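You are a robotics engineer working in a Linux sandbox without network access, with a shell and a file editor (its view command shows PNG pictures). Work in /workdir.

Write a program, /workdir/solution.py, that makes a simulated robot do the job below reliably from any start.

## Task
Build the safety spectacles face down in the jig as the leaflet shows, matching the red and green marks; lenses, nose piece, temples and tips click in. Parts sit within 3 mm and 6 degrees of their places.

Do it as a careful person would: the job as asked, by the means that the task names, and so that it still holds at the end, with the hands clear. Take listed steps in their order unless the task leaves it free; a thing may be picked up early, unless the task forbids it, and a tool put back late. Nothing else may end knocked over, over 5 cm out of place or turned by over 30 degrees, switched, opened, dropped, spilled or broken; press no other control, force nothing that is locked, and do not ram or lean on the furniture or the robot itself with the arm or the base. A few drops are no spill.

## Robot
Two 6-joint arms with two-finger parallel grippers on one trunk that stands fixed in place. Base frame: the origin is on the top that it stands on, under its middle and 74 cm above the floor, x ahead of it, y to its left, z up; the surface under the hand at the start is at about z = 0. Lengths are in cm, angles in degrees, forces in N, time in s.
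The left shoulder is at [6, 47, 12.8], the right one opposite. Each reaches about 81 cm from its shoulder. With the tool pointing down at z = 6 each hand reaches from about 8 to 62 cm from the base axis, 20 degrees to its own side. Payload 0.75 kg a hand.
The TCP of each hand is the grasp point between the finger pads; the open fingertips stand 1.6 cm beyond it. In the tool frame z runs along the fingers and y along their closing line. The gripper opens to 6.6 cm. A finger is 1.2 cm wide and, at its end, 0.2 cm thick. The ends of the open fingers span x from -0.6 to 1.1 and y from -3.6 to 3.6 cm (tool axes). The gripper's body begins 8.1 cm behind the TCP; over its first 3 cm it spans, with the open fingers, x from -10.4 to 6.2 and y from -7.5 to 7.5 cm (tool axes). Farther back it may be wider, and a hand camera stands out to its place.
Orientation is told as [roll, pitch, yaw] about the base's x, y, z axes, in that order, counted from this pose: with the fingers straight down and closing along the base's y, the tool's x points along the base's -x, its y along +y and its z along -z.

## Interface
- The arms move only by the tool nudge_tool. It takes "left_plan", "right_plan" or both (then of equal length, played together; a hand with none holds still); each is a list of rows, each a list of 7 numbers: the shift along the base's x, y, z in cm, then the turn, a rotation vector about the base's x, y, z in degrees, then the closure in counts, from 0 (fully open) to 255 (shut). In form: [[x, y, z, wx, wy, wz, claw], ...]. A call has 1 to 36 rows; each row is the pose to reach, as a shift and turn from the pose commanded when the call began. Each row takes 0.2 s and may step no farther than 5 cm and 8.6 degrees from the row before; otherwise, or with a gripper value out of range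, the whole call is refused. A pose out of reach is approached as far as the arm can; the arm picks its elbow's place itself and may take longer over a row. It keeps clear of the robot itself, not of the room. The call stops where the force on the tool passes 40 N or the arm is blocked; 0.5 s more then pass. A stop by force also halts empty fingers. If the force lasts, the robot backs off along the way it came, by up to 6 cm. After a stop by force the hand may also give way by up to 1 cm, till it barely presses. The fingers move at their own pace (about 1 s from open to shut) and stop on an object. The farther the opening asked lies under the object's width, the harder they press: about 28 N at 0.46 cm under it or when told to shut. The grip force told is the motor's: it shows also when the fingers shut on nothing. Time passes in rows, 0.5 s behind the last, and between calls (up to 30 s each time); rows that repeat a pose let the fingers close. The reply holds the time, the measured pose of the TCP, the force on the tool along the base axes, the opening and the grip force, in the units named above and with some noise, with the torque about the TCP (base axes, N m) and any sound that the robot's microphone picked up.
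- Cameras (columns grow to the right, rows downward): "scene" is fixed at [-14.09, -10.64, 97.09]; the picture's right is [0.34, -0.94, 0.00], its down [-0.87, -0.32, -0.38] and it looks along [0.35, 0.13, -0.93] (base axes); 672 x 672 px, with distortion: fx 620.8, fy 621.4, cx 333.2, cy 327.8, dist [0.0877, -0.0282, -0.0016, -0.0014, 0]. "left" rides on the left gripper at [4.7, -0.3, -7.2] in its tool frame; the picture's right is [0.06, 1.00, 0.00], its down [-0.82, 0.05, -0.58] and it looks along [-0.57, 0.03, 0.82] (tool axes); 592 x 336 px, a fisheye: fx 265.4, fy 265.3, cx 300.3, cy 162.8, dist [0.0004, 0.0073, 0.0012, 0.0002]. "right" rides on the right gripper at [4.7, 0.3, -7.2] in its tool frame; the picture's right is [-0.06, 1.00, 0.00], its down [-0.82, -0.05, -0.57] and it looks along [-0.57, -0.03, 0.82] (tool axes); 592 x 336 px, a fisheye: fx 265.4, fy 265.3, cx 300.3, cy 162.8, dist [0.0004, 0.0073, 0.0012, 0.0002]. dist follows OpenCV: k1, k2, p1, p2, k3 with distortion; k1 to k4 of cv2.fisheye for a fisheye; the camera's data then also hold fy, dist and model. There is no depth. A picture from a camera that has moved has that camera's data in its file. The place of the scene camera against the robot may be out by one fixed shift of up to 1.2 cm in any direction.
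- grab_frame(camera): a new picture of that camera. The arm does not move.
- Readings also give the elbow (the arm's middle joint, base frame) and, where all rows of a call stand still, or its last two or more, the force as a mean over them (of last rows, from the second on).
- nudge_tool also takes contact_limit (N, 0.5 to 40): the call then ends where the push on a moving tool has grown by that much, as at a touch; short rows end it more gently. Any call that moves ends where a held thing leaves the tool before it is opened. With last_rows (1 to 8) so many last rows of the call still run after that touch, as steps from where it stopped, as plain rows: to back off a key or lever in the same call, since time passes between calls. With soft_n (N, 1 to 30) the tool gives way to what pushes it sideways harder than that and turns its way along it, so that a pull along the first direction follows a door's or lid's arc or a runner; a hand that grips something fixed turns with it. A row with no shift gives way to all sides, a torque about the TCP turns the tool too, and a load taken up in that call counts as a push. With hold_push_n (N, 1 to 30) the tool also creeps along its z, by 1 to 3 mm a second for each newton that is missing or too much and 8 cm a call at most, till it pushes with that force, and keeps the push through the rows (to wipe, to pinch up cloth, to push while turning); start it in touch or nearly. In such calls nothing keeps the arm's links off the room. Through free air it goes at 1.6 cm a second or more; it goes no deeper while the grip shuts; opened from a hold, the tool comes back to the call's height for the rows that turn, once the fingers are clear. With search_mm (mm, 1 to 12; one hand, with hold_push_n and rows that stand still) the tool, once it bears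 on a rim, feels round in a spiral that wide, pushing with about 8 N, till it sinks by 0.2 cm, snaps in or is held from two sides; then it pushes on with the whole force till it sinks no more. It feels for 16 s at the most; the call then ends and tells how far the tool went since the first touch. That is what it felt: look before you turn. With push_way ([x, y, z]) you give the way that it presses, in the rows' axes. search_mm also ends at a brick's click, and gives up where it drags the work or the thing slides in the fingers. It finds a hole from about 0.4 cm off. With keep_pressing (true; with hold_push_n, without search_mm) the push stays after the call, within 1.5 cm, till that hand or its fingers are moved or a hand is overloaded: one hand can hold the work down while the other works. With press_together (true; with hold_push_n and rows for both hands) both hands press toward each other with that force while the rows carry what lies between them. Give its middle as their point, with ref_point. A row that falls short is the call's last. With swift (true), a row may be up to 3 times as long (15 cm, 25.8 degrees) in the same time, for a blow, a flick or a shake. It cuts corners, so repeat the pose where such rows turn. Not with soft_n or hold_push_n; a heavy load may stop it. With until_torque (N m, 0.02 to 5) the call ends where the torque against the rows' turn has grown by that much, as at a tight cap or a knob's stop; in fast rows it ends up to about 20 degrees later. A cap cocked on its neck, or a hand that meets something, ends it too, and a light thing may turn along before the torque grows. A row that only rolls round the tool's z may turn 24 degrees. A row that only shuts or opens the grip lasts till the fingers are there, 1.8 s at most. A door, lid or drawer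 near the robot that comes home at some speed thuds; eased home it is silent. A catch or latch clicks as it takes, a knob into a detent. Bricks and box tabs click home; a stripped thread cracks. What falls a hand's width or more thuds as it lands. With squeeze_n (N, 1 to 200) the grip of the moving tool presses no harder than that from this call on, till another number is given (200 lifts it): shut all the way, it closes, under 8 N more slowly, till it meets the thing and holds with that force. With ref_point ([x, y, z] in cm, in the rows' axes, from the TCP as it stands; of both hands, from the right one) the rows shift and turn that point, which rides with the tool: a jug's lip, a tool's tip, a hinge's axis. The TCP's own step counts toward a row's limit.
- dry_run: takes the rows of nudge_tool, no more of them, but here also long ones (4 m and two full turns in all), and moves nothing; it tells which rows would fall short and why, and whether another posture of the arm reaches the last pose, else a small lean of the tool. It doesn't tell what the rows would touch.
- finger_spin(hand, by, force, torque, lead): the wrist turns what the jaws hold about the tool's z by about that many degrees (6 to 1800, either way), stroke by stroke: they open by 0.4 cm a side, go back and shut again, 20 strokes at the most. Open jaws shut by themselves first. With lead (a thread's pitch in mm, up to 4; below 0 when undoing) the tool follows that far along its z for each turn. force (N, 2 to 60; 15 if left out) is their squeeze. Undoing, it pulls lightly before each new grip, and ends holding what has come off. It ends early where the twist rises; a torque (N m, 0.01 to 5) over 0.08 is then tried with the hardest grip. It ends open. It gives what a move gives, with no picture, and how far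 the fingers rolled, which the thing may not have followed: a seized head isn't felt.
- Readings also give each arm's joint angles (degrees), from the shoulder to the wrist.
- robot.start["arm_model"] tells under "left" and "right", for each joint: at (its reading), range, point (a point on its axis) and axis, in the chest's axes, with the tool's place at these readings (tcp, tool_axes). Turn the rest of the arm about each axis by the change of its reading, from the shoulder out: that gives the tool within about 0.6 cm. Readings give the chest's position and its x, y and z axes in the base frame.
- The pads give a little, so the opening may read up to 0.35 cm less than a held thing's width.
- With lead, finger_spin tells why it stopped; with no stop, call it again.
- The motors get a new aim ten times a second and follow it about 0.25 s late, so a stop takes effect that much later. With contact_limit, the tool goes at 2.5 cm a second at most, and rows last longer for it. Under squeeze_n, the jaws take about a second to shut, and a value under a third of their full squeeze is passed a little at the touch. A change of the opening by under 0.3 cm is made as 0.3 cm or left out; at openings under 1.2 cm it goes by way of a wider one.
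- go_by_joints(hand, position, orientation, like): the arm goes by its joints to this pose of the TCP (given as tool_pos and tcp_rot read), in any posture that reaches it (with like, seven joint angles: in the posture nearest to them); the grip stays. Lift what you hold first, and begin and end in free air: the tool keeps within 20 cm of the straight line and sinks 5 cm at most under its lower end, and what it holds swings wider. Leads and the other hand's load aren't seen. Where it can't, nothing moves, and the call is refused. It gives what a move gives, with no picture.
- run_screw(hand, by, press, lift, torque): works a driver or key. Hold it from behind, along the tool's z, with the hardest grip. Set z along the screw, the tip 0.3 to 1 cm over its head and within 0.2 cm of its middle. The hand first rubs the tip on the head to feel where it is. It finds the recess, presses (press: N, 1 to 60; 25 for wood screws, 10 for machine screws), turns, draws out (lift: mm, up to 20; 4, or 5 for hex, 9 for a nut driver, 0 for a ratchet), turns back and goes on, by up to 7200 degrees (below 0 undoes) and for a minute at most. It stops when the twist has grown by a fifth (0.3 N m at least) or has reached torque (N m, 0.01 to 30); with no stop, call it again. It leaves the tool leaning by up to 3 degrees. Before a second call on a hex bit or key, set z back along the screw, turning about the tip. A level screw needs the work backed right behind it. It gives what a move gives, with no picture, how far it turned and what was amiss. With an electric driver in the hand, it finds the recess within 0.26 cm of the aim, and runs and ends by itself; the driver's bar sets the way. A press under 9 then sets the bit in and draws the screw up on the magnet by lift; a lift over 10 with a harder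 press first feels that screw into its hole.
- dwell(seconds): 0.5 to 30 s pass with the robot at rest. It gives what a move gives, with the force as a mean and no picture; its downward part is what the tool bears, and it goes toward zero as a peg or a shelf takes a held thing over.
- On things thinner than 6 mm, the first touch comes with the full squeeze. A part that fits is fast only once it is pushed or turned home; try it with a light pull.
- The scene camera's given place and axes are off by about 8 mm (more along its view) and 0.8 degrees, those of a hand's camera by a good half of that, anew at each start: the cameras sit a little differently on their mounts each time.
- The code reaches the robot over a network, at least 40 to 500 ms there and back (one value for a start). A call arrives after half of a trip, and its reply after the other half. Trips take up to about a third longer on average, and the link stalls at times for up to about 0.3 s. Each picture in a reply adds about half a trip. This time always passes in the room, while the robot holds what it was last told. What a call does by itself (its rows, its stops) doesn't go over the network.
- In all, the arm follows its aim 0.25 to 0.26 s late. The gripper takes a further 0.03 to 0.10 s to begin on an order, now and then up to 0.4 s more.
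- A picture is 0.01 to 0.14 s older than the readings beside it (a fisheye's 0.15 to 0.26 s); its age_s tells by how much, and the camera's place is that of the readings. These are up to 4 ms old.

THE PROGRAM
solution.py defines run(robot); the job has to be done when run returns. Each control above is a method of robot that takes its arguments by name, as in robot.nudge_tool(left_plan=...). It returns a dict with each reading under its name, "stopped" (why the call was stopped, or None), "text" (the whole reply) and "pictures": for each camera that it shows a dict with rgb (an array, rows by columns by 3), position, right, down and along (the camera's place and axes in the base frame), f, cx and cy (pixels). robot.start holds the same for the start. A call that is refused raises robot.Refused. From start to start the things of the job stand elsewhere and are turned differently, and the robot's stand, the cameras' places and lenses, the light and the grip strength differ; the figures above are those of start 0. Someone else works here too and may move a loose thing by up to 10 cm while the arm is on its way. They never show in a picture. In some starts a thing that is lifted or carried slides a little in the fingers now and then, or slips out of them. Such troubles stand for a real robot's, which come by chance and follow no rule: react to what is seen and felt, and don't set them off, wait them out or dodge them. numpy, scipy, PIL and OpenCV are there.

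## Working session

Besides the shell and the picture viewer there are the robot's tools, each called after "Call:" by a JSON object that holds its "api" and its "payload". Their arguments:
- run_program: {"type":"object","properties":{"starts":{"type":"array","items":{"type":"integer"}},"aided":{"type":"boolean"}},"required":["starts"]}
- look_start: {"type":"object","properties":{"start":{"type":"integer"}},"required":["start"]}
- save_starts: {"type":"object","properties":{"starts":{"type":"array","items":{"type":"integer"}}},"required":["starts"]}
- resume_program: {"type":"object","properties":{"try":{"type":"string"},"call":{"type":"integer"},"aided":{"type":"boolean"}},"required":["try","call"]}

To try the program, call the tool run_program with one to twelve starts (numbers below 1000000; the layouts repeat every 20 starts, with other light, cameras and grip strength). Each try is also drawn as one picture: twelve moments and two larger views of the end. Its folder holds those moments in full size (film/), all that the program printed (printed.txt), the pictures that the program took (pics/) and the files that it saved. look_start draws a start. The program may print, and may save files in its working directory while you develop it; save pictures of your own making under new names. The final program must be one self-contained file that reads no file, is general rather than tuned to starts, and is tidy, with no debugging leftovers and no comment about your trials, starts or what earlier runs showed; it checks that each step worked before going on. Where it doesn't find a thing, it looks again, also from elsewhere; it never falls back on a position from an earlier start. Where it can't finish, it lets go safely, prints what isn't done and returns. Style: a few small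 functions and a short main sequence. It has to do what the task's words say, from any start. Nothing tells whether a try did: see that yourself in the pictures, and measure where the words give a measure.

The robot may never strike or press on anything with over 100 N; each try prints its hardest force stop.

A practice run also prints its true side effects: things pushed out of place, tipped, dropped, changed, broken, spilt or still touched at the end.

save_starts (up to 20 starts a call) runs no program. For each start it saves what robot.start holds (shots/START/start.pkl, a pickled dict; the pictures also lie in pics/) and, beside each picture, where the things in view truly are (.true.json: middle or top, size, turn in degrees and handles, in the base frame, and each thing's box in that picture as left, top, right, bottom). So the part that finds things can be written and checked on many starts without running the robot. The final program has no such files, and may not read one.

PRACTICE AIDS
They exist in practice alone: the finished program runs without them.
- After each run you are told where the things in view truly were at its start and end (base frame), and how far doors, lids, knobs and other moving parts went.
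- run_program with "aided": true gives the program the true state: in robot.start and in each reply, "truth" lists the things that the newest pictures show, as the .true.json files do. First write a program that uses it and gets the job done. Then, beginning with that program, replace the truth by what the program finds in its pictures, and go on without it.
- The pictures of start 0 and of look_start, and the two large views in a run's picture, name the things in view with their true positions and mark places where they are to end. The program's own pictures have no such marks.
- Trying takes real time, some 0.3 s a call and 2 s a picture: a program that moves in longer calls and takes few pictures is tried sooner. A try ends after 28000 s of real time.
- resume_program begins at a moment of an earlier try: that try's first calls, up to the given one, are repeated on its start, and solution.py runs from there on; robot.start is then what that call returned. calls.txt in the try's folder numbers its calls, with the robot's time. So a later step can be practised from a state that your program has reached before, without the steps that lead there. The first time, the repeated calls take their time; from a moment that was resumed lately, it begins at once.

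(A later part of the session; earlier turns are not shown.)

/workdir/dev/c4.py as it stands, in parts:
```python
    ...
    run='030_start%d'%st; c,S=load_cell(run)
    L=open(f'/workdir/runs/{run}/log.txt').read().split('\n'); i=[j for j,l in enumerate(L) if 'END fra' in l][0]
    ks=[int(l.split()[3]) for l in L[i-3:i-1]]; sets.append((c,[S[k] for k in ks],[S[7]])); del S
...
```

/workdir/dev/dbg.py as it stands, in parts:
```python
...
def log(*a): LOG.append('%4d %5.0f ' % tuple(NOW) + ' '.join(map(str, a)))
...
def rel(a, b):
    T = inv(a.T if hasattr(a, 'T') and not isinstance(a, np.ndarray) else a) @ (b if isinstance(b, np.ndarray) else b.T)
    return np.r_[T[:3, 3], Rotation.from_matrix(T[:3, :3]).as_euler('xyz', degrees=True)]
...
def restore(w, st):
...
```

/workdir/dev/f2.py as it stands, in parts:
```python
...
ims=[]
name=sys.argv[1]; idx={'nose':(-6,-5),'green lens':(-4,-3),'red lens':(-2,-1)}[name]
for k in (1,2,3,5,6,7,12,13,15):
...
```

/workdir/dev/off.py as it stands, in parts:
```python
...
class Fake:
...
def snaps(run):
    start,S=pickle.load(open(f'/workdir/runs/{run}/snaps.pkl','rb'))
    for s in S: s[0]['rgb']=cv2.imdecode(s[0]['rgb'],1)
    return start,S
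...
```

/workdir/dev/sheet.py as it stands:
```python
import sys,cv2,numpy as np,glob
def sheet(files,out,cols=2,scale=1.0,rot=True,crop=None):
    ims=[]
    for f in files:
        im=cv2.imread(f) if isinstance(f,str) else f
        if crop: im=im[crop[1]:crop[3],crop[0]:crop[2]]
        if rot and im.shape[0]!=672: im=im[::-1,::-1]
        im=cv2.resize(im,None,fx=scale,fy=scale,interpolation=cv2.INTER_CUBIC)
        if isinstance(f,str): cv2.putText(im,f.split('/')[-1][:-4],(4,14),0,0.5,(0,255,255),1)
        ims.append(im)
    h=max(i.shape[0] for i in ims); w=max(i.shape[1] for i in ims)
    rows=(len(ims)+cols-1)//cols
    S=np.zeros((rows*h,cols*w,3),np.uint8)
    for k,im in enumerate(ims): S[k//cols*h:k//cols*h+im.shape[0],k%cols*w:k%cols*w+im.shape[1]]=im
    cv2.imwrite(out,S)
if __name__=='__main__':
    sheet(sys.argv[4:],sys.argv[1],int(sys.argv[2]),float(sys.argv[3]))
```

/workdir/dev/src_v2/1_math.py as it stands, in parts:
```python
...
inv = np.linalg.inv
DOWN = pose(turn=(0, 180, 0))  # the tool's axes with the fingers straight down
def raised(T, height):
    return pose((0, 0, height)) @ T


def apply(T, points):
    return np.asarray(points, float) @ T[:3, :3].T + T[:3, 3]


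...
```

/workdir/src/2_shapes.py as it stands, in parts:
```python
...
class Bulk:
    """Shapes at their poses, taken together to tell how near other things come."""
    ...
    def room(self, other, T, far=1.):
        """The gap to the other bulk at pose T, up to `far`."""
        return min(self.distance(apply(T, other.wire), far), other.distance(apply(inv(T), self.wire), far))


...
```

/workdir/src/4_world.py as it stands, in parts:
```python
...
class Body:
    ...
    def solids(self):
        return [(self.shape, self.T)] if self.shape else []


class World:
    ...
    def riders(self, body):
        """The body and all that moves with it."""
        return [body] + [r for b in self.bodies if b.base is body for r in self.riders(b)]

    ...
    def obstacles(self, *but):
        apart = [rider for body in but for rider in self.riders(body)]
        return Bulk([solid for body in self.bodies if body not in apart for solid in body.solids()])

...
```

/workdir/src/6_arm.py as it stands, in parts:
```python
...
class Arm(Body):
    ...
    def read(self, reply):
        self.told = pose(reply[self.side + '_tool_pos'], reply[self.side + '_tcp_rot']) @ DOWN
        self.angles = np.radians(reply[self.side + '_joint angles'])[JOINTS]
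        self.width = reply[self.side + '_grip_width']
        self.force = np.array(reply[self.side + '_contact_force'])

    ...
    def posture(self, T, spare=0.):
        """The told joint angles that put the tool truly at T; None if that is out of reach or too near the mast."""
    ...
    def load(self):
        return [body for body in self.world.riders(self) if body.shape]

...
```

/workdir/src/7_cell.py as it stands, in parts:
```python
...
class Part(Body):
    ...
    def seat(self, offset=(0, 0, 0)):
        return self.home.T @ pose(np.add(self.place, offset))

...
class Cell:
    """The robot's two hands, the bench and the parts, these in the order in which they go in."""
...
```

```bash
cd /workdir; sed -n '/MARK redlen0/,/MARK redlen1/p' runs/030_start6/log.txt | cut -c1-220 | head -60
```

```text
  53    96 MARK redlen0
  61   131   face l True far 19 az 119 el 68
  62   131    look 17 l 0.7s ben:1.00 
  64   140   face l True far 18 az 21 el 68
  65   140    look 18 l 0.6s ben:1.00 
  65   140   recognise [27.21 22.37  2.61  1.81 -0.9  -0.41] 0.96 redlen [ 6.1  26.35 -0.7  -0.    0.   -0.12] (err [ 0.62 -0.42  0.08] tilt 0 yaw -88.0 z 2.8)
  65   140    look 19 l 0.0s redlen:1.00 
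  65   140   examine True redlen [ 5.64 26.61 -0.81  1.59 -0.73  0.94] (err [ 0.16 -0.17 -0.03] tilt 0 yaw -88.0 z 2.8) [27.58 22.22  2.59]
  69   151    look 20 l 0.8s ben:0.94 fra:0.97 redlen:0.98  |redlen moved [-0.05 -0.15  0.11 -2.49  0.14  1.01]
  71   153    look 21 l 0.7s ben:0.89 fra:0.95 redlen:0.81  |redlen moved [-0.01  0.04 -0.33 -0.18  0.59 -0.08]
  74   157    go True 3 [ 0.02  0.06  0.02 -0.04  0.17 -0.12] [-3.  3.  1.]
  79   161    look 22 l 0.7s ben:0.92 fra:0.97 redlen:0.82  |redlen moved [-0.    0.11  0.35  0.41  0.29  0.27] |fra moved [-0.09  0.05  0.39  0.12  0.11 -0.22]
  79   161   take redlen [ 6.07 26.44  2.89 -0.78 -0.58  2.17] (err [ 0.2  -0.14 -0.12] tilt 1 yaw -87.0 z 6.6) inhand [-0.1  -0.01  0.37 -0.23 -0.14  0.29] grip left direct w3.89 open 5.3 [ -0.   -0.    0.3   0.  -15.  
  84   184   face r True far 25 az -20 el 37
  89   188    look 23 l 0.7s ben:0.96 fra:0.73 redlen:0.94  |redlen moved [-0.    0.01  0.01 -0.17  0.09  0.13] |fra moved [ 0.09  0.1  -0.1   0.21 -0.44 -0.05]
  90   188    look 24 r 0.7s ben:0.98 fra:0.95 redlen:0.88  |redlen moved [ 0.12  0.62  0.1   0.23 -1.53 -0.69] |fra moved [ 0.16  0.61  0.06  0.02 -1.35 -0.67]
  98   196     sink 7 off [-0.    0.04 -0.06] F [-1.  0.  2.] lead [-0.2  -0.1  -0.52]
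  99   197     sink 0 off [-0.08  0.27 -0.07] F [-1.  5.  0.] lead [-0.15 -0.23 -0.15]
 100   197    look 25 l 1.7s ben:0.96 fra:0.71 redlen:0.96 greshi:0.43  |redlen moved [-0.    0.01  0.   -0.07 -0.01 -0.02] |fra moved [-0.01  0.   -0.06  0.14 -0.06 -0.04]
 101   197    look 26 r 0.5s ben:0.98 fra:0.94 redlen:1.00  |redlen moved [-0.02  0.03  0.03  0.06 -0.09 -0.04] |fra moved [-0.02  0.03  0.02  0.01 -0.02 -0.03]
 113   210     sink 12 off [ 0.04 -0.09  0.12] F [ 2. -4. 11.] lead [-0.18  0.05 -0.38]
 113   210   hover redlen [ 0.04 -0.09  0.62  0.07 -0.09  0.03] (err [0.07 0.07 0.11] tilt 1 yaw -90.0 z 4.1)
 116   212     sink 3 off [ 0.05 -0.08  0.3 ] F [ 2. -4. 12.] lead [-0.08  0.11 -0.33]
 116   212   lay l w3.76 redlen [ 0.05 -0.08  0.6  -0.53 -0.3   0.02] (err [0.08 0.07 0.08] tilt 1 yaw -90.0 z 4.1)
 118   213    look 27 l 1.9s ben:0.95 fra:0.64 redlen:0.96  |redlen moved [-0.    0.01  0.01  0.03 -0.05 -0.07] |fra moved [ 0.02  0.    0.02 -0.01 -0.01 -0.09]
 119   213    look 28 r 0.6s ben:0.97 fra:0.96 redlen:0.92  |redlen moved [ 0.01 -0.    0.01 -0.01 -0.04  0.02] |fra moved [ 0.01 -0.    0.02 -0.01 -0.04  0.  ]
 123   219    look 29 l 0.7s ben:0.92 fra:0.72 redlen:0.92 redshi:0.57  |redlen moved [ 0.   -0.01 -0.    0.2   0.06  0.09] |fra moved [-0.1   0.19 -0.04  0.22  0.04 -0.27]
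 124   219    look 30 r 1.1s ben:0.97 fra:0.90 redlen:0.97  |redlen moved [-0.    0.23  0.09  1.13 -0.05  0.15] |fra moved [-0.    0.03  0.01 -0.01 -0.04 -0.01]
 133   229     sink 8 off [-0.    0.02 -0.01] F [ 1. -4.  1.] lead [ 0.02  0.3  -1.7 ]
 140   235     sink 6 off [-0.02 -0.08 -0.04] F [ 1. -2.  2.] lead [-0.01  0.36 -2.64]
 141   235    look 31 l 1.8s ben:0.92 fra:0.68 redlen:0.94 greshi:0.56  |redlen moved [-0.01 -0.14 -0.   -0.35 -0.13  0.19] |fra moved [ 0.06 -0.11  0.02 -0.26 -0.18  0.29]
 142   235    look 32 r 1.2s ben:0.97 fra:0.90 redlen:1.00  |redlen moved [-0.01  0.11 -0.13  0.48  0.04  0.04] |fra moved [-0.01  0.02 -0.    0.01 -0.02  0.01]
 159   252     sink 17 off [ 0.11 -0.14  0.03] F [ 3. -6. 11.] lead [-0.5   0.55 -3.06]
 159   252   hover redlen [ 0.12 -0.14  0.53 -1.63 -0.5  -0.19] (err [0.15 0.12 0.01] tilt 2 yaw -90.0 z 4.1)
 162   255     sink 3 off [ 0.08 -0.09  0.22] F [ 4. -9. 12.] lead [-0.14  0.14 -0.35]
 162   255   lay l w3.76 redlen [ 0.09 -0.09  0.52 -2.32 -0.89 -0.34] (err [0.02 0.27 0.01] tilt 3 yaw -91.0 z 4.1)
 164   256    look 33 l 1.7s ben:0.94 fra:0.68 redlen:0.91 greshi:0.55  |redlen moved [ 0.   -0.12  0.08 -0.95  0.3   0.01] |fra moved [ 0.01  0.03 -0.02  0.13  0.08 -0.01]
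 165   256    look 34 r 0.5s ben:0.94 fra:0.93 redlen:0.90  |redlen moved [-0.02 -0.01  0.   -0.02  0.02  0.1 ] |fra moved [-0.02 -0.01  0.   -0.02 -0.01  0.04]
 170   262    look 35 l 1.6s ben:0.96 fra:0.70 redlen:1.00  |redlen moved [-0.   -0.03 -0.02 -0.17  0.01  0.03] |fra moved [ 0.02 -0.08 -0.02 -0.02 -0.03 -0.04]
 171   262    look 36 r 0.6s ben:0.94 fra:0.95 redlen:0.94  |redlen moved [-0.   -0.01 -0.01 -0.08  0.02 -0.  ] |fra moved [-0.01 -0.    0.   -0.   -0.02 -0.  ]
 179   271     sink 7 off [-0.    0.07 -0.01] F [0. 0. 0.] lead [-0.03  0.2  -1.68]
 185   276     sink 6 off [ 0.02  0.05 -0.07] F [ 0. -1.  2.] lead [ 0.02  0.37 -2.29]
 186   276    look 37 l 1.7s ben:0.95 fra:0.68 redlen:0.96  |redlen moved [-0.    0.   -0.   -0.14 -0.08 -0.07] |fra moved [-0.    0.05  0.04 -0.11 -0.05 -0.03]
 187   276    look 38 r 0.6s ben:0.94 fra:0.95 redlen:1.00  |redlen moved [-0.    0.01 -0.01 -0.02 -0.    0.01] |fra moved [-0.    0.01 -0.   -0.   -0.01 -0.  ]
 214   301     sink 27 off [0.1  0.06 0.04] F [ 4. -4. 13.] lead [-0.81  0.43 -3.11]
 214   301   hover redlen [ 0.1   0.12  0.54 -2.76 -1.41 -0.65] (err [0.14 0.09 0.03] tilt 3 yaw -91.0 z 4.1)
 217   304     sink 3 off [0.1  0.05 0.24] F [ 3.  2. 13.] lead [-0.15 -0.09 -0.35]
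 217   304   lay l w3.76 redlen [ 0.1   0.12  0.54 -2.78 -1.5  -0.53] (err [0.14 0.08 0.02] tilt 3 yaw -91.0 z 4.1)
 219   304    look 39 l 1.7s ben:0.95 fra:0.69 redlen:0.91  |redlen moved [ 0.    0.   -0.   -0.26 -0.01 -0.09] |fra moved [ 0.02  0.04 -0.01 -0.03  0.07  0.18]
 220   304    look 40 r 0.6s ben:0.96 fra:0.95 redlen:1.00  |redlen moved [-0.01 -0.01 -0.    0.01 -0.02 -0.  ] |fra moved [-0.01 -0.01  0.    0.   -0.   -0.  ]
 225   311    look 41 l 1.6s ben:0.96 fra:0.70 redlen:1.00  |redlen moved [-0.   -0.01  0.    0.33 -0.01 -0.01] |fra moved [-0.04 -0.03 -0.04  0.11 -0.05 -0.05]
 226   311    look 42 r 0.5s ben:0.95 fra:0.95 redlen:0.92  |redlen moved [-0.01 -0.01 -0.    0.01  0.02  0.04] |fra moved [-0.01 -0.01  0.   -0.01 -0.01 -0.01]
 233   319     sink 6 off [-0.04 -0.01  0.02] F [ 2. -4. -0.] lead [ 0.02  0.24 -1.69]
 235   321     sink 1 off [-0.07  0.16 -0.12] F [-2.  5. -0.] lead [ 0.24  0.12 -2.17]
 236   321    look 43 l 1.7s ben:0.95 fra:0.69 redlen:0.98  |redlen moved [ 0.    0.    0.   -0.15 -0.06 -0.07] |fra moved [ 0.01 -0.01  0.04 -0.03 -0.13 -0.03]
 237   321    look 44 r 0.6s ben:0.96 fra:0.95 redlen:0.93  |redlen moved [-0.   -0.    0.   -0.01  0.02  0.01] |fra moved [-0.01 -0.    0.    0.   -0.   -0.01]
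 264   346     sink 27 off [0.09 0.02 0.06] F [ 5. -4. 12.] lead [-0.99  0.47 -3.04]
 264   346   hover redlen [ 0.09 -0.04  0.56 -1.36 -0.81  0.09] (err [0.13 0.12 0.05] tilt 2 yaw -90.0 z 4.1)
 267   348     sink 3 off [0.11 0.03 0.25] F [ 6. -2. 15.] lead [-0.16 -0.04 -0.34]
 267   348   lay l w3.76 redlen [ 0.11 -0.03  0.55 -1.58 -0.99  0.33] (err [0.15 0.13 0.04] tilt 2 yaw -90.0 z 4.1)
```

```bash
cd /workdir; for s in 1 3 9 12 19; do echo == $s; grep -n "no clear" runs/030_start$s/log.txt | cut -c1-150 | head -4; done; grep "no clear" runs/030_start*/printed.txt | head -30; sed -n '/MARK nospie0/,/MARK nospie2/p' runs/030_start3/log.txt | cut -c1-220
```

```text
== 1
310: 850  1295   take TROUBLE no clear way for the left hand
311: 850  1295 TROUBLE red side ear tip no clear way for the left hand
315: 850  1295   take TROUBLE no clear way for the left hand
316: 850  1295 TROUBLE red side ear tip no clear way for the left hand
== 3
140: 328   516 TROUBLE nose piece no clear way for the right hand
144: 329   519 TROUBLE nose piece no clear way for the right hand
148: 330   520 TROUBLE nose piece no clear way for the right hand
152: 331   522 TROUBLE nose piece no clear way for the right hand
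== 9
== 12
128: 306   503   set_down TROUBLE no clear way for the right hand
129: 306   503 TROUBLE nose piece no clear way for the right hand
133: 307   507   set_down TROUBLE no clear way for the right hand
134: 307   507 TROUBLE nose piece no clear way for the right hand
== 19
438:1591  2234   take TROUBLE no clear way for the right hand
439:1591  2234 TROUBLE red side ear tip no clear way for the right hand
runs/030_start1/printed.txt:red side ear tip: no clear way for the left hand
runs/030_start1/printed.txt:red side ear tip: no clear way for the left hand
runs/030_start1/printed.txt:red side ear tip: no clear way for the left hand
runs/030_start1/printed.txt:red side ear tip: no clear way for the left hand
runs/030_start1/printed.txt:left hand: no clear way for the left hand
runs/030_start12/printed.txt:nose piece: no clear way for the right hand
runs/030_start12/printed.txt:nose piece: no clear way for the right hand
runs/030_start12/printed.txt:nose piece: no clear way for the right hand
runs/030_start12/printed.txt:nose piece: no clear way for the right hand
runs/030_start12/printed.txt:nose piece: no clear way for the right hand
runs/030_start12/printed.txt:right hand: no clear way for the right hand
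runs/030_start19/printed.txt:red side ear tip: no clear way for the right hand
runs/030_start19/printed.txt:right hand: no clear way for the right hand
runs/030_start3/printed.txt:nose piece: no clear way for the right hand
runs/030_start3/printed.txt:nose piece: no clear way for the right hand
runs/030_start3/printed.txt:nose piece: no clear way for the right hand
runs/030_start3/printed.txt:nose piece: no clear way for the right hand
runs/030_start9/printed.txt:right hand: no clear way for the right hand
 304   451 MARK nospie0
 308   463    look 59 s 0.1s ben:0.99 
 309   469   face r True far 16 az -136 el 70
 310   469    look 60 r 0.6s ben:0.99 
 312   478   face r True far 15 az -43 el 68
 313   478    look 61 r 0.7s ben:0.96 
 313   478   recognise [ 32.94 -34.53   0.64 -44.45   6.31 178.08] 0.79 nospie [ -3.99 -30.05  -2.21  -0.01  -0.28  -0.02] (err [-7.08  6.66  0.83] tilt 38 yaw 94.0 z 1.0)
 313   478    look 62 r 0.1s nospie:0.80 
 313   478   examine True nospie [  1.32 -36.55  -2.72 -38.18   8.05 179.1 ] (err [-0.01 -0.13  0.33] tilt 38 yaw 94.0 z 1.0) [ 33.9  -35.05   0.49]
 319   505    look 63 r 1.8s ben:0.95 fra:0.97 nospie:0.62 greshi:0.59  |nospie moved [ 0.21  0.15 -0.34 -2.86 -0.67 -0.79]
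 321   508    look 64 r 1.7s ben:0.96 fra:0.70 nospie:0.61 greshi:0.54  |nospie moved [-0.06 -0.02  0.09  0.62  0.71  0.32]
 323   512    go False 2 [-0.07 -0.02 -0.43  0.39 -0.09  0.42] [-2. -4. 14.]
 328   516    look 65 r 0.7s ben:0.95 fra:0.95 nospie:0.73  |nospie moved [ 0.09  0.06  0.01  6.66 -8.93  0.82] |fra moved [-0.06  0.05  0.09 -0.   -0.03  0.1 ]
 328   516   take nospie [   1.17  -36.51    0.46  -32.45    1.83 -174.87] (err [-0.18  0.04 -0.07] tilt 38 yaw 94.0 z 4.5) inhand [-0.41  0.22 -0.18  7.32  8.4   0.82] grip right direct w1.52 open 2.9 [  0.2   0.    0.3
 328   516 TROUBLE nose piece no clear way for the right hand
 328   516 END nospie False [   1.17  -36.51    0.46  -32.45    1.83 -174.87] (err [-0.18  0.04 -0.07] tilt 38 yaw 94.0 z 4.5) frame [0.04 0.03 0.03 0.   0.28 0.01] (err [-0.06 -0.1  -0.07] tilt 0 yaw -90.0 z 3.6)
 329   519   recover nospie [   1.24  -36.55    0.55  -32.52    1.88 -174.8 ] (err [-0.11  0.01 -0.08] tilt 38 yaw 95.0 z 4.6)
 329   519 MARK nospie1
 329   519 TROUBLE nose piece no clear way for the right hand
 329   519 END nospie False [   1.24  -36.55    0.55  -32.52    1.88 -174.8 ] (err [-0.11  0.01 -0.08] tilt 38 yaw 95.0 z 4.6) frame [0.04 0.03 0.03 0.   0.28 0.01] (err [-0.06 -0.1  -0.07] tilt 0 yaw -90.0 z 3.6)
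 330   520   recover nospie [   1.28  -36.54    0.59  -32.52    1.98 -174.8 ] (err [-0.17  0.01 -0.13] tilt 38 yaw 95.0 z 4.7)
 330   520 MARK nospie2
```

```bash
cd /workdir; cat > dev/mk_cell.py <<'E'
exec(open('/workdir/dev/off.py').read())
def at_mark(run,name):
    start,_=pickle.load(open(f'/workdir/runs/{run}/snaps.pkl','rb')); M=pickle.load(open(f'/workdir/runs/{run}/marks.pkl','rb'))
    c=Cell(Fake(start)); n,st,extra=M[name]; D=restore(c.world,st)
    for k,b in D.items(): vars(b).update(extra[k])
    return c,D
E
cat > /tmp/r.py <<'E'
exec(open('/workdir/dev/mk_cell.py').read())
for run,m,side in (('030_start1','redtip1',0),('030_start3','nospie1',1),('030_start12','nospie1',1),('030_start19','redtip1',1)):
    c,D=at_mark(run,m); h=c.hands[side]
    ob,bulk=c.world.obstacles(h),h.bulk(h.width)
    print(run,'angles',np.degrees(h.angles),'off',np.degrees(h.offsets.angles),'T',rel(np.eye(4),h.T@DOWN),'room',ob.room(bulk,h.T,2.5),'posture',h.posture(h.T), 'load',[b.name for b in h.load()])
    for b in c.world.bodies:
        if b.solids() and b not in c.world.riders(h):
            r=Bulk(b.solids()).room(bulk,h.T,2.5)
            if r<2.5: print('   ',b.name,round(r,2))
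    for up in (2,5,10,15): print('  up',up,h.posture(raised(h.T,up)) is not None, ob.room(bulk,raised(h.T,up),2.5))
E
python /tmp/r.py; sed -n '/MARK nospie0/,/MARK nospie2/p' runs/030_start12/log.txt | cut -c1-260; sed -n '/MARK redtip0/,/MARK redtip1/p' runs/030_start19/log.txt | cut -c1-220
```

```text
030_start1 angles [ 44.    4.1 108.1  19.4  56.7 -55. ] off [ 0.04 -0.2   0.33 -1.48 -0.02 -0.03] T [ 31.2   15.5   12.2   -1.47 -19.16 -90.21] room 1.0526886403303524 posture [ 0.77  0.07  1.88  0.33  0.99 -0.95] load []
    red temple 1.05
  up 2 True 1.0712691065951647
  up 5 True 1.143051623927952
  up 10 True 2.5
  up 15 True 2.5
030_start3 angles [ -3.9   1.6 133.9  47.7  61.  146.7] off [ 0.24  0.06  0.16 -1.39  0.47 -4.67] T [  32.49  -36.12    5.87  -39.77   -0.16 -174.82] room 1.4659140087543343 posture [-0.07  0.03  2.34  0.83  1.07  2.56] load ['nose piece']
    bench 2.15
    red side ear tip 1.47
  up 2 True 1.9323053392619811
  up 5 True 2.5
  up 10 True 2.5
  up 15 False 2.5
030_start12 angles [ 77.2  18.9 112.3  72.7  26.3 -99. ] off [-0.17 -0.07 -0.07  1.71  0.1   1.69] T [  8.94   3.36   6.01   1.73 -47.08 110.53] room 0.9434532098798727 posture [ 1.34  0.33  1.96  1.26  0.46 -1.72] load ['nose piece']
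    stand 0.94
  up 2 True 0.9434532098798727
  up 5 True 0.9434532098798727
  up 10 True 0.8637951241527198
  up 15 True 0.9434532098798727
030_start19 angles [ 55.4  20.4  92.1  37.8  38.4 -56.6] off [-0.27 -0.1   0.56 -0.17  1.23 -2.68] T [ 30.33   1.54  11.98   0.89 -40.22  90.55] room 0.8011755263275886 posture [ 0.97  0.35  1.62  0.66  0.66 -0.99] load []
    green temple 1.14
    red temple 0.8
  up 2 True 0.7318403432608098
  up 5 True 1.1498889183709302
  up 10 True 2.5
  up 15 True 2.5
 273   414 MARK nospie0
 277   425    look 53 s 0.2s ben:0.97 
 280   440   face l True far 16 az 81 el 38
 281   440    look 54 l 0.7s ben:0.68 fra:0.91 
 284   455   face l True far 16 az 1 el 37
 285   455    look 55 l 0.3s ben:0.96 
 285   455   recognise [  8.5    4.04   0.48  -2.74 -12.12 -66.82] 0.83 nospie [ -3.91 -30.05  -2.19  -0.04  -0.16  -0.01] (err [  8.49 -32.86   1.06] tilt 14 yaw -158.0 z 0.8)
 285   455    look 56 l 0.1s nospie:0.90 
 285   455   examine True nospie [-13.02   1.87  -3.05  -2.43 -12.88 -67.63] (err [-0.15 -0.04  0.01] tilt 14 yaw -158.0 z 0.8) [8.34 4.82 0.52]
 293   491    look 57 r 0.5s ben:0.59 fra:0.80 nospie:0.88  |nospie moved [-0.1  -0.1   0.16  1.26 -0.52 -0.32]
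 297   494    look 58 r 0.3s ben:0.62 fra:0.87 nospie:0.93  |nospie moved [ 0.05 -0.02  0.05  0.18  0.22  0.04]
 301   498    go True 4 [-0.04 -0.02  0.01  0.06 -0.15  0.1 ] [ 1.  3. -0.]
 306   503    look 59 r 1.3s ben:0.65 fra:0.96 nospie:0.64  |nospie moved [-0.02 -0.03  0.01 -0.11  1.64 -0.17] |fra moved [-0.07  0.02  0.06 -0.32  0.07 -0.47]
 306   503   take nospie [-13.07   1.8    0.44  -0.78 -11.21 -67.96] (err [-0.17 -0.12  0.03] tilt 13 yaw -161.0 z 4.3) inhand [ 0.08 -0.04  0.02 -0.21  1.8   0.12] grip right STAGE w1.52 open 2.9 [ -0.    0.    0.4   0.  -60.  180. ]
 306   503   set_down TROUBLE no clear way for the right hand
 306   503 TROUBLE nose piece no clear way for the right hand
 306   503 END nospie False [-13.07   1.8    0.44  -0.78 -11.21 -67.96] (err [-0.17 -0.12  0.03] tilt 13 yaw -161.0 z 4.3) frame [-0.11  0.02  0.12 -0.25  0.22 -0.48] (err [-0.36  0.24 -0.02] tilt 0 yaw -90.0 z 3.6)
 307   507   recover nospie [-12.99   1.95   0.68  -0.65 -10.94 -67.83] (err [-0.1  -0.07  0.08] tilt 13 yaw -161.0 z 4.5)
 307   507 MARK nospie1
 307   507   set_down TROUBLE no clear way for the right hand
 307   507 TROUBLE nose piece no clear way for the right hand
 307   507 END nospie False [-12.99   1.95   0.68  -0.65 -10.94 -67.83] (err [-0.1  -0.07  0.08] tilt 13 yaw -161.0 z 4.5) frame [-0.11  0.02  0.12 -0.25  0.22 -0.48] (err [-0.36  0.24 -0.02] tilt 0 yaw -90.0 z 3.6)
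 308   510   recover nospie [-13.     2.01   0.8   -0.52 -10.84 -67.9 ] (err [-0.  -0.1  0. ] tilt 13 yaw -161.0 z 4.7)
 308   510 MARK nospie2
1587  2216 MARK redtip0
1591  2234   take TROUBLE no clear way for the right hand
1591  2234 TROUBLE red side ear tip no clear way for the right hand
1591  2234 END redtip False [  3.87 -39.62 -11.32   0.68  -3.13   0.07] (err [-0.28 -0.04 -0.06] tilt 3 yaw -90.0 z 4.0) frame [ 0.04 -0.06  0.08  0.16 -0.04  0.08] (err [-0.29 -0.28 -0.07] tilt 0 yaw -90.0 z 3.6)
1591  2234   recover redtip [  3.87 -39.62 -11.32   0.68  -3.13   0.07] (err [-0.28 -0.04 -0.06] tilt 3 yaw -90.0 z 4.0)
1591  2234 MARK redtip1
```

```bash
cd /workdir; cat > /tmp/r.py <<'E'
exec(open('/workdir/dev/mk_cell.py').read())
import re
for s in (0,1,13,19,7):
    run=f'030_start{s}'; start,S=pickle.load(open(f'/workdir/runs/{run}/snaps.pkl','rb')); c=Cell(Fake(start)); L=open(f'runs/{run}/log.txt').read().split('\n'); print(run); n=0
    for i,l in enumerate(L):
        if ' lay ' in l and 'len' in l:
            n+=1
            if n>9: break
            name='red lens' if 'redlen' in l else 'green lens'
            ks=[int(x.split()[3]) for x in L[i+1:i+3] if ' look ' in x]
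            if not ks: continue
            out=[]
            for st in (S[ks[0]][3],S[ks[-1]][4]):
                D=restore(c.world,st); p=D[name]; out.append(rel(p.seat(),p))
            h=p.base; low=min(apply(inv(p.T)@T,sh.wire)[:,2].min() for sh,T in h.solids()[:2]) if h in c.hands else 9
            print('  ',name[:3],out[0],'->',out[1],'low %.2f'%low,'OK' if 'leave' in ' '.join(L[i+1:i+7]) else 'rej', l[l.index('(err'):][:44], L[i-1][L[i-1].index('F'):][:18])
E
python /tmp/r.py
```

```text
030_start0
   red [-0.17  0.03  0.36  0.27 -0.16 -0.22] -> [-0.21  0.08  0.36 -0.22 -0.13 -0.2 ] low 0.14 rej (err [ 0.21 -0.05  0.03] tilt 1 yaw -90.0 z  F [-2.  6.  5.] le
   red [-0.2   0.02  0.47 -0.16 -0.66  0.12] -> [-0.23  0.04  0.41 -0.29 -0.66  0.1 ] low 0.10 rej (err [0.2  0.   0.15] tilt 1 yaw -90.0 z 3.9 F [-0.  0.  7.] le
   red [-0.14  0.09  0.29 -0.32  0.44 -0.23] -> [-0.12 -0.01  0.3  -0.95  0.34 -0.52] low 0.15 OK (err [0.23 0.04 0.08] tilt 0 yaw -90.0 z 3.8 F [-2.  4.  0.] le
   gre [-0.1  -0.01  0.48 -1.16 -0.67 -0.47] -> [-0.2  -0.02  0.42 -2.59 -1.07 -0.76] low -0.00 rej (err [ 0.26 -0.1   0.06] tilt 1 yaw -90.0 z  F [ 2. -3.  8.] le
   gre [-0.22 -0.12  0.49  0.32  0.2   0.11] -> [-0.2  -0.13  0.45  0.25  0.06  0.39] low -0.06 rej (err [ 0.12 -0.03  0.11] tilt 1 yaw -89.0 z  F [1. 1. 2.] lead 
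   gre [-0.22  0.1   0.4   0.19  0.52 -0.12] -> [-0.22  0.12  0.39  0.06  0.41 -0.08] low -0.08 rej (err [ 0.14 -0.12  0.09] tilt 1 yaw -90.0 z  F [ 2. -2.  7.] le
   gre [-0.18 -0.04  0.51 -0.77 -0.5   0.22] -> [-0.19  0.01  0.48 -1.05 -0.64  0.28] low -0.13 OK (err [ 0.18 -0.07  0.1 ] tilt 1 yaw -90.0 z  F [ 2. -2. 12.] le
030_start1
   red [ 0.29 -0.05  0.47  0.09  0.15  0.52] -> [ 0.29  0.01  0.43 -0.01  0.27  0.51] low -0.08 rej (err [-0.19 -0.08  0.08] tilt 1 yaw -90.0 z  F [ 2. -2.  7.] le
   red [ 0.24 -0.18  0.49 -0.27  0.38  0.5 ] -> [ 0.25 -0.15  0.44 -0.07  0.37  0.49] low -0.07 rej (err [-0.22 -0.05  0.1 ] tilt 1 yaw -90.0 z  F [ 2. -1. 11.] le
   red [ 0.26  0.01  0.42 -0.23  0.16 -0.11] -> [ 0.17  0.15  0.43 -0.29  0.05  0.2 ] low -0.06 rej (err [-0.15 -0.12  0.06] tilt 1 yaw -90.0 z  F [-2.  3.  5.] le
   red [ 0.32 -0.17  0.48 -0.44 -0.48  0.18] -> [ 0.26 -0.08  0.43 -1.33 -0.57  0.31] low -0.07 rej (err [-0.08 -0.2   0.23] tilt 1 yaw -90.0 z  F [-1.  2.  5.] le
   red [ 0.33 -0.13  0.46 -0.15 -0.41 -0.  ] -> [ 0.28 -0.1   0.43 -1.01 -0.54 -0.05] low -0.08 rej (err [-0.26  0.02  0.18] tilt 1 yaw -90.0 z  F [0. 0. 6.] lead 
   red [ 0.17 -0.04  0.44 -0.2  -0.32 -0.58] -> [ 0.14 -0.01  0.43 -1.22 -0.49 -0.43] low -0.08 OK (err [-0.23 -0.07  0.08] tilt 1 yaw -91.0 z  F [-0.  0.  5.] le
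   gre [ 0.14 -0.03  0.31 -1.27 -0.84 -0.62] -> [ 0.14 -0.02  0.3  -1.45 -1.03 -0.53] low 0.05 OK (err [-0.11 -0.01  0.13] tilt 1 yaw -91.0 z  F [-2.  0.  2.] le
030_start13
   red [ 0.04  0.16  0.43 -1.58 -0.78 -0.17] -> [ 0.02  0.23  0.42 -1.61 -0.84 -0.16] low -0.03 rej (err [-0.02 -0.28  0.14] tilt 1 yaw -90.0 z  F [ 1. -1.  8.] le
   red [-0.05  0.21  0.4  -0.08 -0.25  0.41] -> [-0.04  0.21  0.38 -0.16 -0.32  0.35] low -0.05 rej (err [ 0.04 -0.14  0.1 ] tilt 1 yaw -90.0 z  F [-0. -0.  8.] le
   red [ 0.01  0.24  0.39 -0.03  0.54 -0.26] -> [ 0.03  0.3   0.36  0.21  0.5  -0.21] low -0.04 rej (err [-0.   -0.32  0.09] tilt 1 yaw -91.0 z  F [0. 1. 4.] lead 
   red [ 0.04  0.07  0.44 -1.07 -0.5   0.23] -> [ 0.02  0.11  0.4  -1.21 -0.6   0.21] low -0.04 OK (err [ 0.01 -0.3   0.15] tilt 1 yaw -91.0 z  F [ 1. -2. 11.] le
   gre [ 0.03 -0.02  0.22 -0.15 -0.05  0.08] -> [-0.    0.01  0.22 -0.39 -0.07  0.06] low 0.13 OK (err [ 0.02 -0.19  0.12] tilt 0 yaw -90.0 z  F [ 1. -2.  1.] le
030_start19
   red [ 0.04  0.    0.52 -0.32 -0.18  0.06] -> [ 0.01  0.11  0.52 -0.76 -0.11  0.08] low -0.16 OK (err [ 0.16 -0.36  0.08] tilt 0 yaw -90.0 z  F [ 2. -1. 13.] le
   gre [-0.1   0.19  0.63 -1.98 -1.25  1.  ] -> [-0.06  0.25  0.6  -2.65 -1.38  0.84] low -0.17 rej (err [ 0.06 -0.31  0.14] tilt 2 yaw -89.0 z  F [ 4. -8. 11.] le
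   gre [-0.1   0.11  0.62 -2.5  -0.71  0.96] -> [-0.15  0.21  0.59 -3.08 -0.92  0.73] low -0.16 rej (err [ 0.1  -0.39  0.12] tilt 3 yaw -89.0 z  F [ 3. -5. 13.] le
   gre [ 0.01  0.18  0.58 -2.26 -0.78  1.3 ] -> [-0.04  0.26  0.57 -2.83 -0.92  1.26] low -0.17 rej (err [ 0.15 -0.28  0.1 ] tilt 2 yaw -89.0 z  F [ 2. -2. 15.] le
   gre [-0.01  0.14  0.62 -1.85 -1.24  1.15] -> [-0.    0.16  0.59 -2.24 -1.46  1.09] low -0.17 rej (err [ 0.04 -0.21  0.12] tilt 2 yaw -89.0 z  F [ 6. -2. 12.] le
   gre [-0.02  0.23  0.54 -1.21 -0.49  1.17] -> [-0.02  0.24  0.53 -1.99 -0.48  1.06] low -0.15 rej (err [ 0.01 -0.24  0.06] tilt 1 yaw -89.0 z  F [ 4. -9. 13.] le
   gre [ 0.01  0.17  0.61 -2.11 -0.8   1.38] -> [-0.1   0.21  0.57 -2.83 -1.09  1.03] low -0.17 rej (err [ 0.05 -0.18  0.1 ] tilt 2 yaw -89.0 z  F [ 2. -4. 14.] le
   gre [-0.07  0.39  0.55 -0.76 -0.48  0.39] -> [-0.02  0.38  0.53 -1.36 -0.24  0.04] low -0.17 rej (err [ 0.05 -0.23  0.16] tilt 1 yaw -89.0 z  F [ 8. -8. 13.] le
   gre [ 0.05  0.07  0.62 -2.87 -0.58  1.08] -> [-0.08  0.13  0.58 -3.22 -0.98  1.37] low -0.17 rej (err [ 0.17 -0.26  0.09] tilt 3 yaw -88.0 z  F [ 2. -4. 14.] le
030_start7
   red [-0.09  0.17  0.42 -1.28 -1.09  0.17] -> [-0.11  0.16  0.4  -1.36 -1.21  0.14] low 0.05 OK (err [ 0.04 -0.19  0.12] tilt 2 yaw -90.0 z  F [-1. -0.  3.] le
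   gre [-0.04  0.12  0.64 -2.22 -1.78  0.55] -> [-0.04  0.17  0.62 -2.52 -1.77  0.41] low -0.18 rej (err [ 0.06 -0.29  0.12] tilt 3 yaw -90.0 z  F [ 4. -2. 13.] le
   gre [ 0.03  0.03  0.55 -0.65 -0.31  0.32] -> [-0.02  0.11  0.56 -0.81 -0.37  0.12] low -0.18 rej (err [ 0.11 -0.27  0.04] tilt 0 yaw -90.0 z  F [ 3. -2. 13.] le
   gre [-0.07  0.16  0.56 -0.78 -0.17  0.34] -> [-0.09  0.18  0.55 -0.95 -0.14  0.17] low -0.18 rej (err [-0.02 -0.15  0.16] tilt 0 yaw -90.0 z  F [ 2. -3. 13.] le
   gre [-0.03  0.05  0.58 -1.54 -0.54 -0.74] -> [-0.09  0.11  0.57 -1.8  -0.46 -1.36] low -0.17 rej (err [ 0.13 -0.32  0.09] tilt 1 yaw -91.0 z  F [ 2. -1. 15.] le
   gre [ 0.    0.16  0.59 -0.94 -0.29 -0.16] -> [-0.03  0.21  0.54 -1.   -0.08 -0.44] low -0.16 rej (err [ 0.14 -0.35  0.18] tilt 0 yaw -90.0 z  F [ 5. -4. 14.] le
   gre [-0.08  0.13  0.56 -2.04 -0.82  0.21] -> [-0.11  0.16  0.55 -2.14 -0.78  0.32] low -0.16 rej (err [ 0.08 -0.29  0.09] tilt 2 yaw -90.0 z  F [ 6. -5. 14.] le
   gre [-0.11  0.29  0.55 -1.95 -0.22 -0.44] -> [-0.13  0.31  0.53 -1.98 -0.12 -0.49] low -0.16 rej (err [ 0.13 -0.22  0.19] tilt 1 yaw -91.0 z  F [-6.  7. 16.] le
   gre [ 0.04 -0.19  0.5  -0.27  0.73 -0.37] -> [-0.02 -0.13  0.52  1.41  0.93 -0.74] low -0.18 OK (err [ 0.08 -0.37  0.13] tilt 1 yaw -91.0 z  F [0. 0. 4.] lead 
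```

```bash
cd /workdir; sed -n '/MARK grelen0/,$p' runs/030_start7/log.txt | grep -v FINAL | tail -42 | cut -c1-230
```

```text
 484   685    look 87 r 0.6s ben:0.93 fra:0.96 grelen:0.89  |grelen moved [ 0.   -0.01 -0.01 -0.06 -0.01 -0.04] |fra moved [-0.   -0.    0.   -0.    0.04  0.01]
 491   694     sink 7 off [-0.05  0.    0.02] F [-4.  5.  3.] lead [-0.33  0.3  -2.3 ]
 491   694   hover grelen [-0.05 -0.12  0.51  0.11  0.73 -0.25] (err [ 0.02 -0.27  0.11] tilt 2 yaw -91.0 z 4.0)
 494   698     sink 3 off [ 0.11 -0.2   0.23] F [0. 0. 4.] lead [-0.1   0.26 -0.38]
 494   698   lay l w3.78 grelen [ 0.11 -0.32  0.54 -0.38  0.43 -0.29] (err [ 0.08 -0.37  0.13] tilt 1 yaw -91.0 z 4.0)
 496   698    look 88 l 0.5s ben:1.00 fra:0.78 grelen:0.82  |grelen moved [ 0.    0.01  0.01 -0.05 -0.03  0.06] |fra moved [ 0.04 -0.1   0.01 -0.05 -0.28  0.45]
 497   698    look 89 r 1.0s ben:0.94 fra:0.88 grelen:0.92  |grelen moved [ 0.   -0.05  0.02  1.67 -0.06  0.03] |fra moved [-0.   -0.   -0.   -0.01 -0.    0.01]
 502   707    look 90 l 1.4s ben:0.97 fra:0.64 grelen:0.78  |fra moved [-0.08  0.01  0.07 -0.07  0.03  0.1 ] |grelen moved [-0.03 -0.61  0.44 -7.9  -0.92  1.17]
 503   707    look 91 r 1.0s ben:0.93 fra:0.95 grelen:0.57  |fra moved [-0.01  0.    0.    0.01 -0.06  0.04] |grelen moved [-0.   -0.   -0.01 -0.36 -0.32 -0.08]
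 503   707   leave grelen [ 0.04 -0.63  0.36 -8.2  -1.21  0.99] (err [-0.08  0.05  0.16] tilt 15 yaw -91.0 z 3.8)
 516   738     sink 6 off [-0.07  0.   -0.1 ] F [-0.  0.  2.] lead [ 0.04  0.31 -0.49]
 519   741     sink 3 off [-0.   -0.09  0.66] F [ 1. -1.  8.] lead [-0.01  0.17 -0.26]
 530   752     sink 11 off [-0.06  0.05  0.79] F [-9. 16. 35.] lead [ 0.32  0.35 -2.32]
 535   756    look 92 l 1.0s ben:0.91 fra:0.66 grelen:0.96  |fra moved [ 0.11 -0.03 -0.04  0.03  0.05 -0.12] |grelen moved [ 0.06  0.2  -0.24  1.44  0.86  1.86]
 535   756   press grelen [-0.   -0.43  0.13 -6.82 -0.15  2.83] (err [-0.01 -0.05  0.13] tilt 9 yaw -87.0 z 3.6)
 535   756 TROUBLE green lens it is not in its seat
 535   756 END grelen False [-0.   -0.43  0.13 -6.82 -0.15  2.83] (err [-0.01 -0.05  0.13] tilt 9 yaw -87.0 z 3.6) frame [ 0.06 -0.03  0.02 -0.16  0.62 -0.15] (err [-0.    0.21 -0.13] tilt 0 yaw -90.0 z 3.6)
 535   756   recover grelen [-0.   -0.43  0.13 -6.82 -0.15  2.83] (err [-0.01 -0.05  0.13] tilt 9 yaw -87.0 z 3.6)
 535   756 MARK grelen1
 539   766    look 93 l 0.4s ben:0.97 fra:0.74 grelen:0.84  |grelen moved [-0.    0.04 -0.04 -0.42 -0.59 -0.08]
 542   769    look 94 l 1.0s ben:0.98 fra:0.79 grelen:0.85  |grelen moved [-0.04 -0.04 -0.05 -1.85 -0.13  1.43]
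 549   777    go True 7 [ 0.03  0.07  0.04 -0.16  0.08  0.28] [ 2.  0. -3.]
 554   784   take TROUBLE the fingers missed it
 554   784 TROUBLE green lens the fingers missed it
 554   784 END grelen False [-0.01 -0.44  0.06 -9.18 -0.64  4.39] (err [-0.04  0.05  0.06] tilt 9 yaw -87.0 z 3.6) frame [ 0.08 -0.04  0.02 -0.15  0.55 -0.31] (err [ 0.12  0.1  -0.13] tilt 0 yaw -90.0 z 3.6)
 554   784   recover grelen [-0.01 -0.44  0.06 -9.18 -0.64  4.39] (err [-0.04  0.05  0.06] tilt 9 yaw -87.0 z 3.6)
 554   784 MARK grelen2
 557   787    look 95 l 0.5s ben:0.95 fra:0.70 grelen:0.92  |grelen moved [-0.03  0.07  0.05 -2.09 -0.34 -1.36]
 560   790    look 96 l 0.4s ben:0.96 fra:0.80 grelen:0.89  |grelen moved [ 0.    0.04 -0.01  0.02  0.04  0.1 ]
 562   794    go True 2 [-0.03  0.01  0.1  -0.02  0.16  0.02] [-1.  1. -2.]
 567   800   take TROUBLE the fingers missed it
 567   800 TROUBLE green lens the fingers missed it
 567   800 END grelen False [ -0.02  -0.36   0.09 -11.24  -0.87   3.03] (err [-0.05  0.03  0.09] tilt 9 yaw -87.0 z 3.6) frame [ 0.06 -0.04  0.02 -0.12  0.47 -0.27] (err [ 0.09  0.2  -0.13] tilt 0 yaw -90.0 z 3.6)
 567   800   recover grelen [ -0.02  -0.36   0.09 -11.24  -0.87   3.03] (err [-0.05  0.03  0.09] tilt 9 yaw -87.0 z 3.6)
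 567   800 MARK grelen3
 570   803    look 97 l 0.5s ben:0.96 fra:0.75 grelen:0.96  |grelen moved [-0.04  0.05  0.01 -0.31  0.02 -0.08]
 573   806    look 98 l 0.4s ben:0.92 fra:0.74 grelen:0.98  |grelen moved [-0.03  0.01 -0.03  0.25 -0.01  0.03]
 574   808    go True 1 [ 0.05 -0.01  0.03  0.02  0.32 -0.29] [-3.  4. -0.]
 579   816   take TROUBLE the fingers missed it
 579   816 TROUBLE green lens the fingers missed it
 579   816 END grelen False [ -0.04  -0.34   0.11 -11.36  -0.79   2.93] (err [-0.16  0.06  0.11] tilt 9 yaw -87.0 z 3.6) frame [ 0.05 -0.04  0.02 -0.11  0.38 -0.26] (err [ 0.18  0.2  -0.13] tilt 0 yaw -90.0 z 3.6)
 579   816   recover grelen [ -0.04  -0.34   0.11 -11.36  -0.79   2.93] (err [-0.16  0.06  0.11] tilt 9 yaw -87.0 z 3.6)
```

```bash
cd /workdir; sed -n '/MARK redshi0/,/MARK redshi3/p' runs/030_start0/log.txt | cut -c1-200 | awk 'NR<22 || /recognise|examine|TROUBLE|MARK/'
```

```text
 719  1010 MARK redshi0
 726  1031    look 123 r 1.5s ben:0.83 fra:0.76 greshi:0.34 redshi:0.61  |redshi moved [-0.02 -0.01 -0.45 -0.26  0.25 -0.18]
 728  1034    look 124 r 1.6s ben:0.82 fra:0.75 greshi:0.20 redshi:0.42  |redshi moved [ 0.07  0.06 -0.03  0.08 -0.03 -0.12]
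 728  1034   take TROUBLE it is not where it was
 728  1034 TROUBLE red side shield it is not where it was
 728  1034 END redshi False [ -3.28 -24.7   -2.74   0.24  -0.64  -0.01] (err [-0.1   0.02  0.02] tilt 0 yaw -90.0 z 3.2) frame [ 0.03 -0.05  0.05 -0.02  0.02  0.55] (err [-0.28  0.15 -0.11] tilt 0 yaw
 728  1034   recover redshi [ -3.28 -24.7   -2.74   0.24  -0.64  -0.01] (err [-0.1   0.02  0.02] tilt 0 yaw -90.0 z 3.2)
 728  1034 MARK redshi1
 733  1065   face r True far 17 az -22 el 68
 734  1065    look 125 r 0.5s ben:0.90 fra:0.84 
 734  1065   examine False redshi [ -3.27 -24.7   -2.74   0.24  -0.64  -0.  ] (err [-0.1   0.02  0.02] tilt 0 yaw -91.0 z 3.2) [ 23.17 -15.33   1.35]
 737  1076    look 126 s 0.1s ben:0.99 
 741  1097   face r True far 17 az -119 el 22
 742  1097    look 127 r 0.5s ben:0.94 
 742  1097   examine False redshi [ -3.27 -24.7   -2.74   0.24  -0.64  -0.  ] (err [-0.1   0.02  0.02] tilt 0 yaw -91.0 z 3.2) [-2.78 -2.1   3.68]
 746  1119   face r True far 17 az 104 el 67
 747  1119    look 128 r 0.5s ben:0.98 fra:0.92 
 749  1130   face r True far 18 az 175 el 70
 750  1130    look 129 r 0.6s ben:0.98 fra:0.89 
 752  1139   face r True far 17 az -179 el 39
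 753  1139    look 130 r 0.6s ben:0.97 fra:0.90 
 753  1139   recognise [ 25.27   3.19   5.74 -12.62 -36.83  73.91] 0.45 redshi [ -3.27 -24.7   -2.74   0.26  -0.64  -0.  ] (err [-0.09  0.02  0.01] tilt 0 yaw -91.0 z 3.2)
 753  1139   examine False redshi [ -3.27 -24.7   -2.74   0.26  -0.64  -0.  ] (err [-0.09  0.02  0.01] tilt 0 yaw -91.0 z 3.2) [27.18 -1.75  4.18]
 761  1162   examine False redshi [ -3.26 -24.7   -2.74   0.25  -0.63   0.02] (err [-0.1   0.02  0.02] tilt 0 yaw -91.0 z 3.2) [23.93  2.24  3.52]
 768  1185   recognise [ 23.09   0.35   2.74 -25.78  -0.65 -89.08] 0.53 redshi [ -3.23 -24.71  -2.73   0.24  -0.62   0.1 ] (err [-0.09  0.02  0.02] tilt 0 yaw -91.0 z 3.2)
 768  1185   examine False redshi [ -3.23 -24.71  -2.73   0.24  -0.62   0.1 ] (err [-0.09  0.02  0.02] tilt 0 yaw -91.0 z 3.2) [24.    0.64  3.49]
 777  1217   examine False redshi [ -3.23 -24.71  -2.73   0.24  -0.62   0.08] (err [-0.08  0.02  0.02] tilt 0 yaw -91.0 z 3.2) [27.53 -0.06  3.7 ]
 781  1234   examine False redshi [ -3.23 -24.71  -2.73   0.24  -0.62   0.09] (err [-0.08  0.02  0.02] tilt 0 yaw -91.0 z 3.2) [26.64 -6.37  3.58]
 783  1239   examine False redshi [ -3.23 -24.71  -2.73   0.24  -0.63   0.08] (err [-0.08  0.02  0.02] tilt 0 yaw -91.0 z 3.2) [ 22.29 -15.62   1.94]
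 785  1243   examine False redshi [ -3.23 -24.71  -2.73   0.24  -0.62   0.08] (err [-0.08  0.02  0.02] tilt 0 yaw -91.0 z 3.2) [ 23.14 -20.35   1.93]
 795  1268   examine False redshi [ -3.24 -24.71  -2.74   0.25  -0.64   0.06] (err [-0.1   0.02  0.02] tilt 0 yaw -91.0 z 3.2) [ 32.3  -14.55   1.72]
 807  1303   examine False redshi [ -3.24 -24.71  -2.73   0.25  -0.64   0.06] (err [-0.1   0.02  0.02] tilt 0 yaw -91.0 z 3.2) [ 34.13 -24.91   0.37]
 818  1337   recognise [ 24.9    2.1    1.35 -21.11  22.95  59.3 ] 0.54 redshi [ -3.23 -24.71  -2.74   0.27  -0.65   0.08] (err [-0.1   0.02  0.02] tilt 0 yaw -91.0 z 3.2)
 818  1337   examine False redshi [ -3.23 -24.71  -2.74   0.27  -0.65   0.08] (err [-0.1   0.02  0.02] tilt 0 yaw -91.0 z 3.2) [23.57 -1.22  3.32]
 828  1374   examine False redshi [ -3.36 -24.69  -2.74   0.24  -0.66  -0.23] (err [-0.1   0.02  0.01] tilt 0 yaw -91.0 z 3.2) [28.28 -1.15  3.55]
 849  1447   recognise [ 29.47   6.99  -5.54 -32.39  21.24  18.07] 0.37 redshi [ -3.36 -24.68  -2.75   0.26  -0.66  -0.24] (err [-0.09  0.02  0.01] tilt 0 yaw -91.0 z 3.2)
 849  1447   examine False redshi [ -3.36 -24.68  -2.75   0.26  -0.66  -0.24] (err [-0.09  0.02  0.01] tilt 0 yaw -91.0 z 3.2) [24.66  9.88  3.48]
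 862  1501   examine False redshi [ -3.35 -24.69  -2.75   0.26  -0.65  -0.2 ] (err [-0.09  0.02  0.01] tilt 0 yaw -91.0 z 3.2) [-0.35  4.22  3.58]
 864  1504   examine False redshi [ -3.35 -24.69  -2.75   0.26  -0.65  -0.2 ] (err [-0.09  0.02  0.01] tilt 0 yaw -91.0 z 3.2) [ 3.94 -1.    3.51]
 876  1544   recognise [ 24.03   5.02  -0.16  16.39 -10.8  101.06] 0.34 redshi [ -3.35 -24.68  -2.74   0.24  -0.64  -0.22] (err [-0.09  0.02  0.01] tilt 0 yaw -91.0 z 3.2)
 876  1544   examine False redshi [ -3.35 -24.68  -2.74   0.24  -0.64  -0.22] (err [-0.09  0.02  0.01] tilt 0 yaw -91.0 z 3.2) [28.85 -0.49  3.63]
 884  1570   recognise [ 20.68  24.2    3.07 167.17   0.56 174.84] 0.41 redshi [ -3.35 -24.68  -2.74   0.24  -0.64  -0.23] (err [-0.09  0.03  0.01] tilt 0 yaw -91.0 z 3.2)
 884  1570   examine False redshi [ -3.35 -24.68  -2.74   0.24  -0.64  -0.23] (err [-0.09  0.03  0.01] tilt 0 yaw -91.0 z 3.2) [21.85 24.14  1.93]
 889  1585   recognise [ 23.16  31.05   0.55  43.77 -14.88  -7.19] 0.41 redshi [ -3.35 -24.68  -2.74   0.24  -0.64  -0.23] (err [-0.09  0.03  0.01] tilt 0 yaw -91.0 z 3.2)
 889  1585   examine False redshi [ -3.35 -24.68  -2.74   0.24  -0.64  -0.23] (err [-0.09  0.03  0.01] tilt 0 yaw -91.0 z 3.2) [22.06 30.29  1.89]
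 894  1600   examine False redshi [ -3.35 -24.68  -2.74   0.24  -0.64  -0.23] (err [-0.09  0.03  0.01] tilt 0 yaw -91.0 z 3.2) [31.12 31.18  1.94]
 903  1630   recognise [23.3  23.4  -2.13 -3.38  7.82  1.35] 0.45 redshi [ -3.36 -24.69  -2.74   0.23  -0.63  -0.23] (err [-0.09  0.03  0.01] tilt 0 yaw -91.0 z 3.2)
 903  1630   examine False redshi [ -3.36 -24.69  -2.74   0.23  -0.63  -0.23] (err [-0.09  0.03  0.01] tilt 0 yaw -91.0 z 3.2) [21.45 24.28  1.83]
 908  1645   recognise [  22.46   31.02   -1.14   11.79   43.13 -171.91] 0.61 redshi [ -3.36 -24.69  -2.74   0.23  -0.63  -0.23] (err [-0.09  0.03  0.01] tilt 0 yaw -91.0 z 3.2)
 908  1645   examine True redshi [  -4.21   21.5    -5.22   13.6    43.66 -170.29] (err [-3.31 36.29 -4.76] tilt 3 yaw -91.0 z 5.9) [21.27 31.05  1.8 ]
 908  1645   take TROUBLE there is no room to grip it
 908  1645 TROUBLE red side shield there is no room to grip it
 908  1645 MARK redshi2
 908  1645   take TROUBLE there is no room to grip it
 908  1645 TROUBLE red side shield there is no room to grip it
 908  1645 MARK redshi3
```

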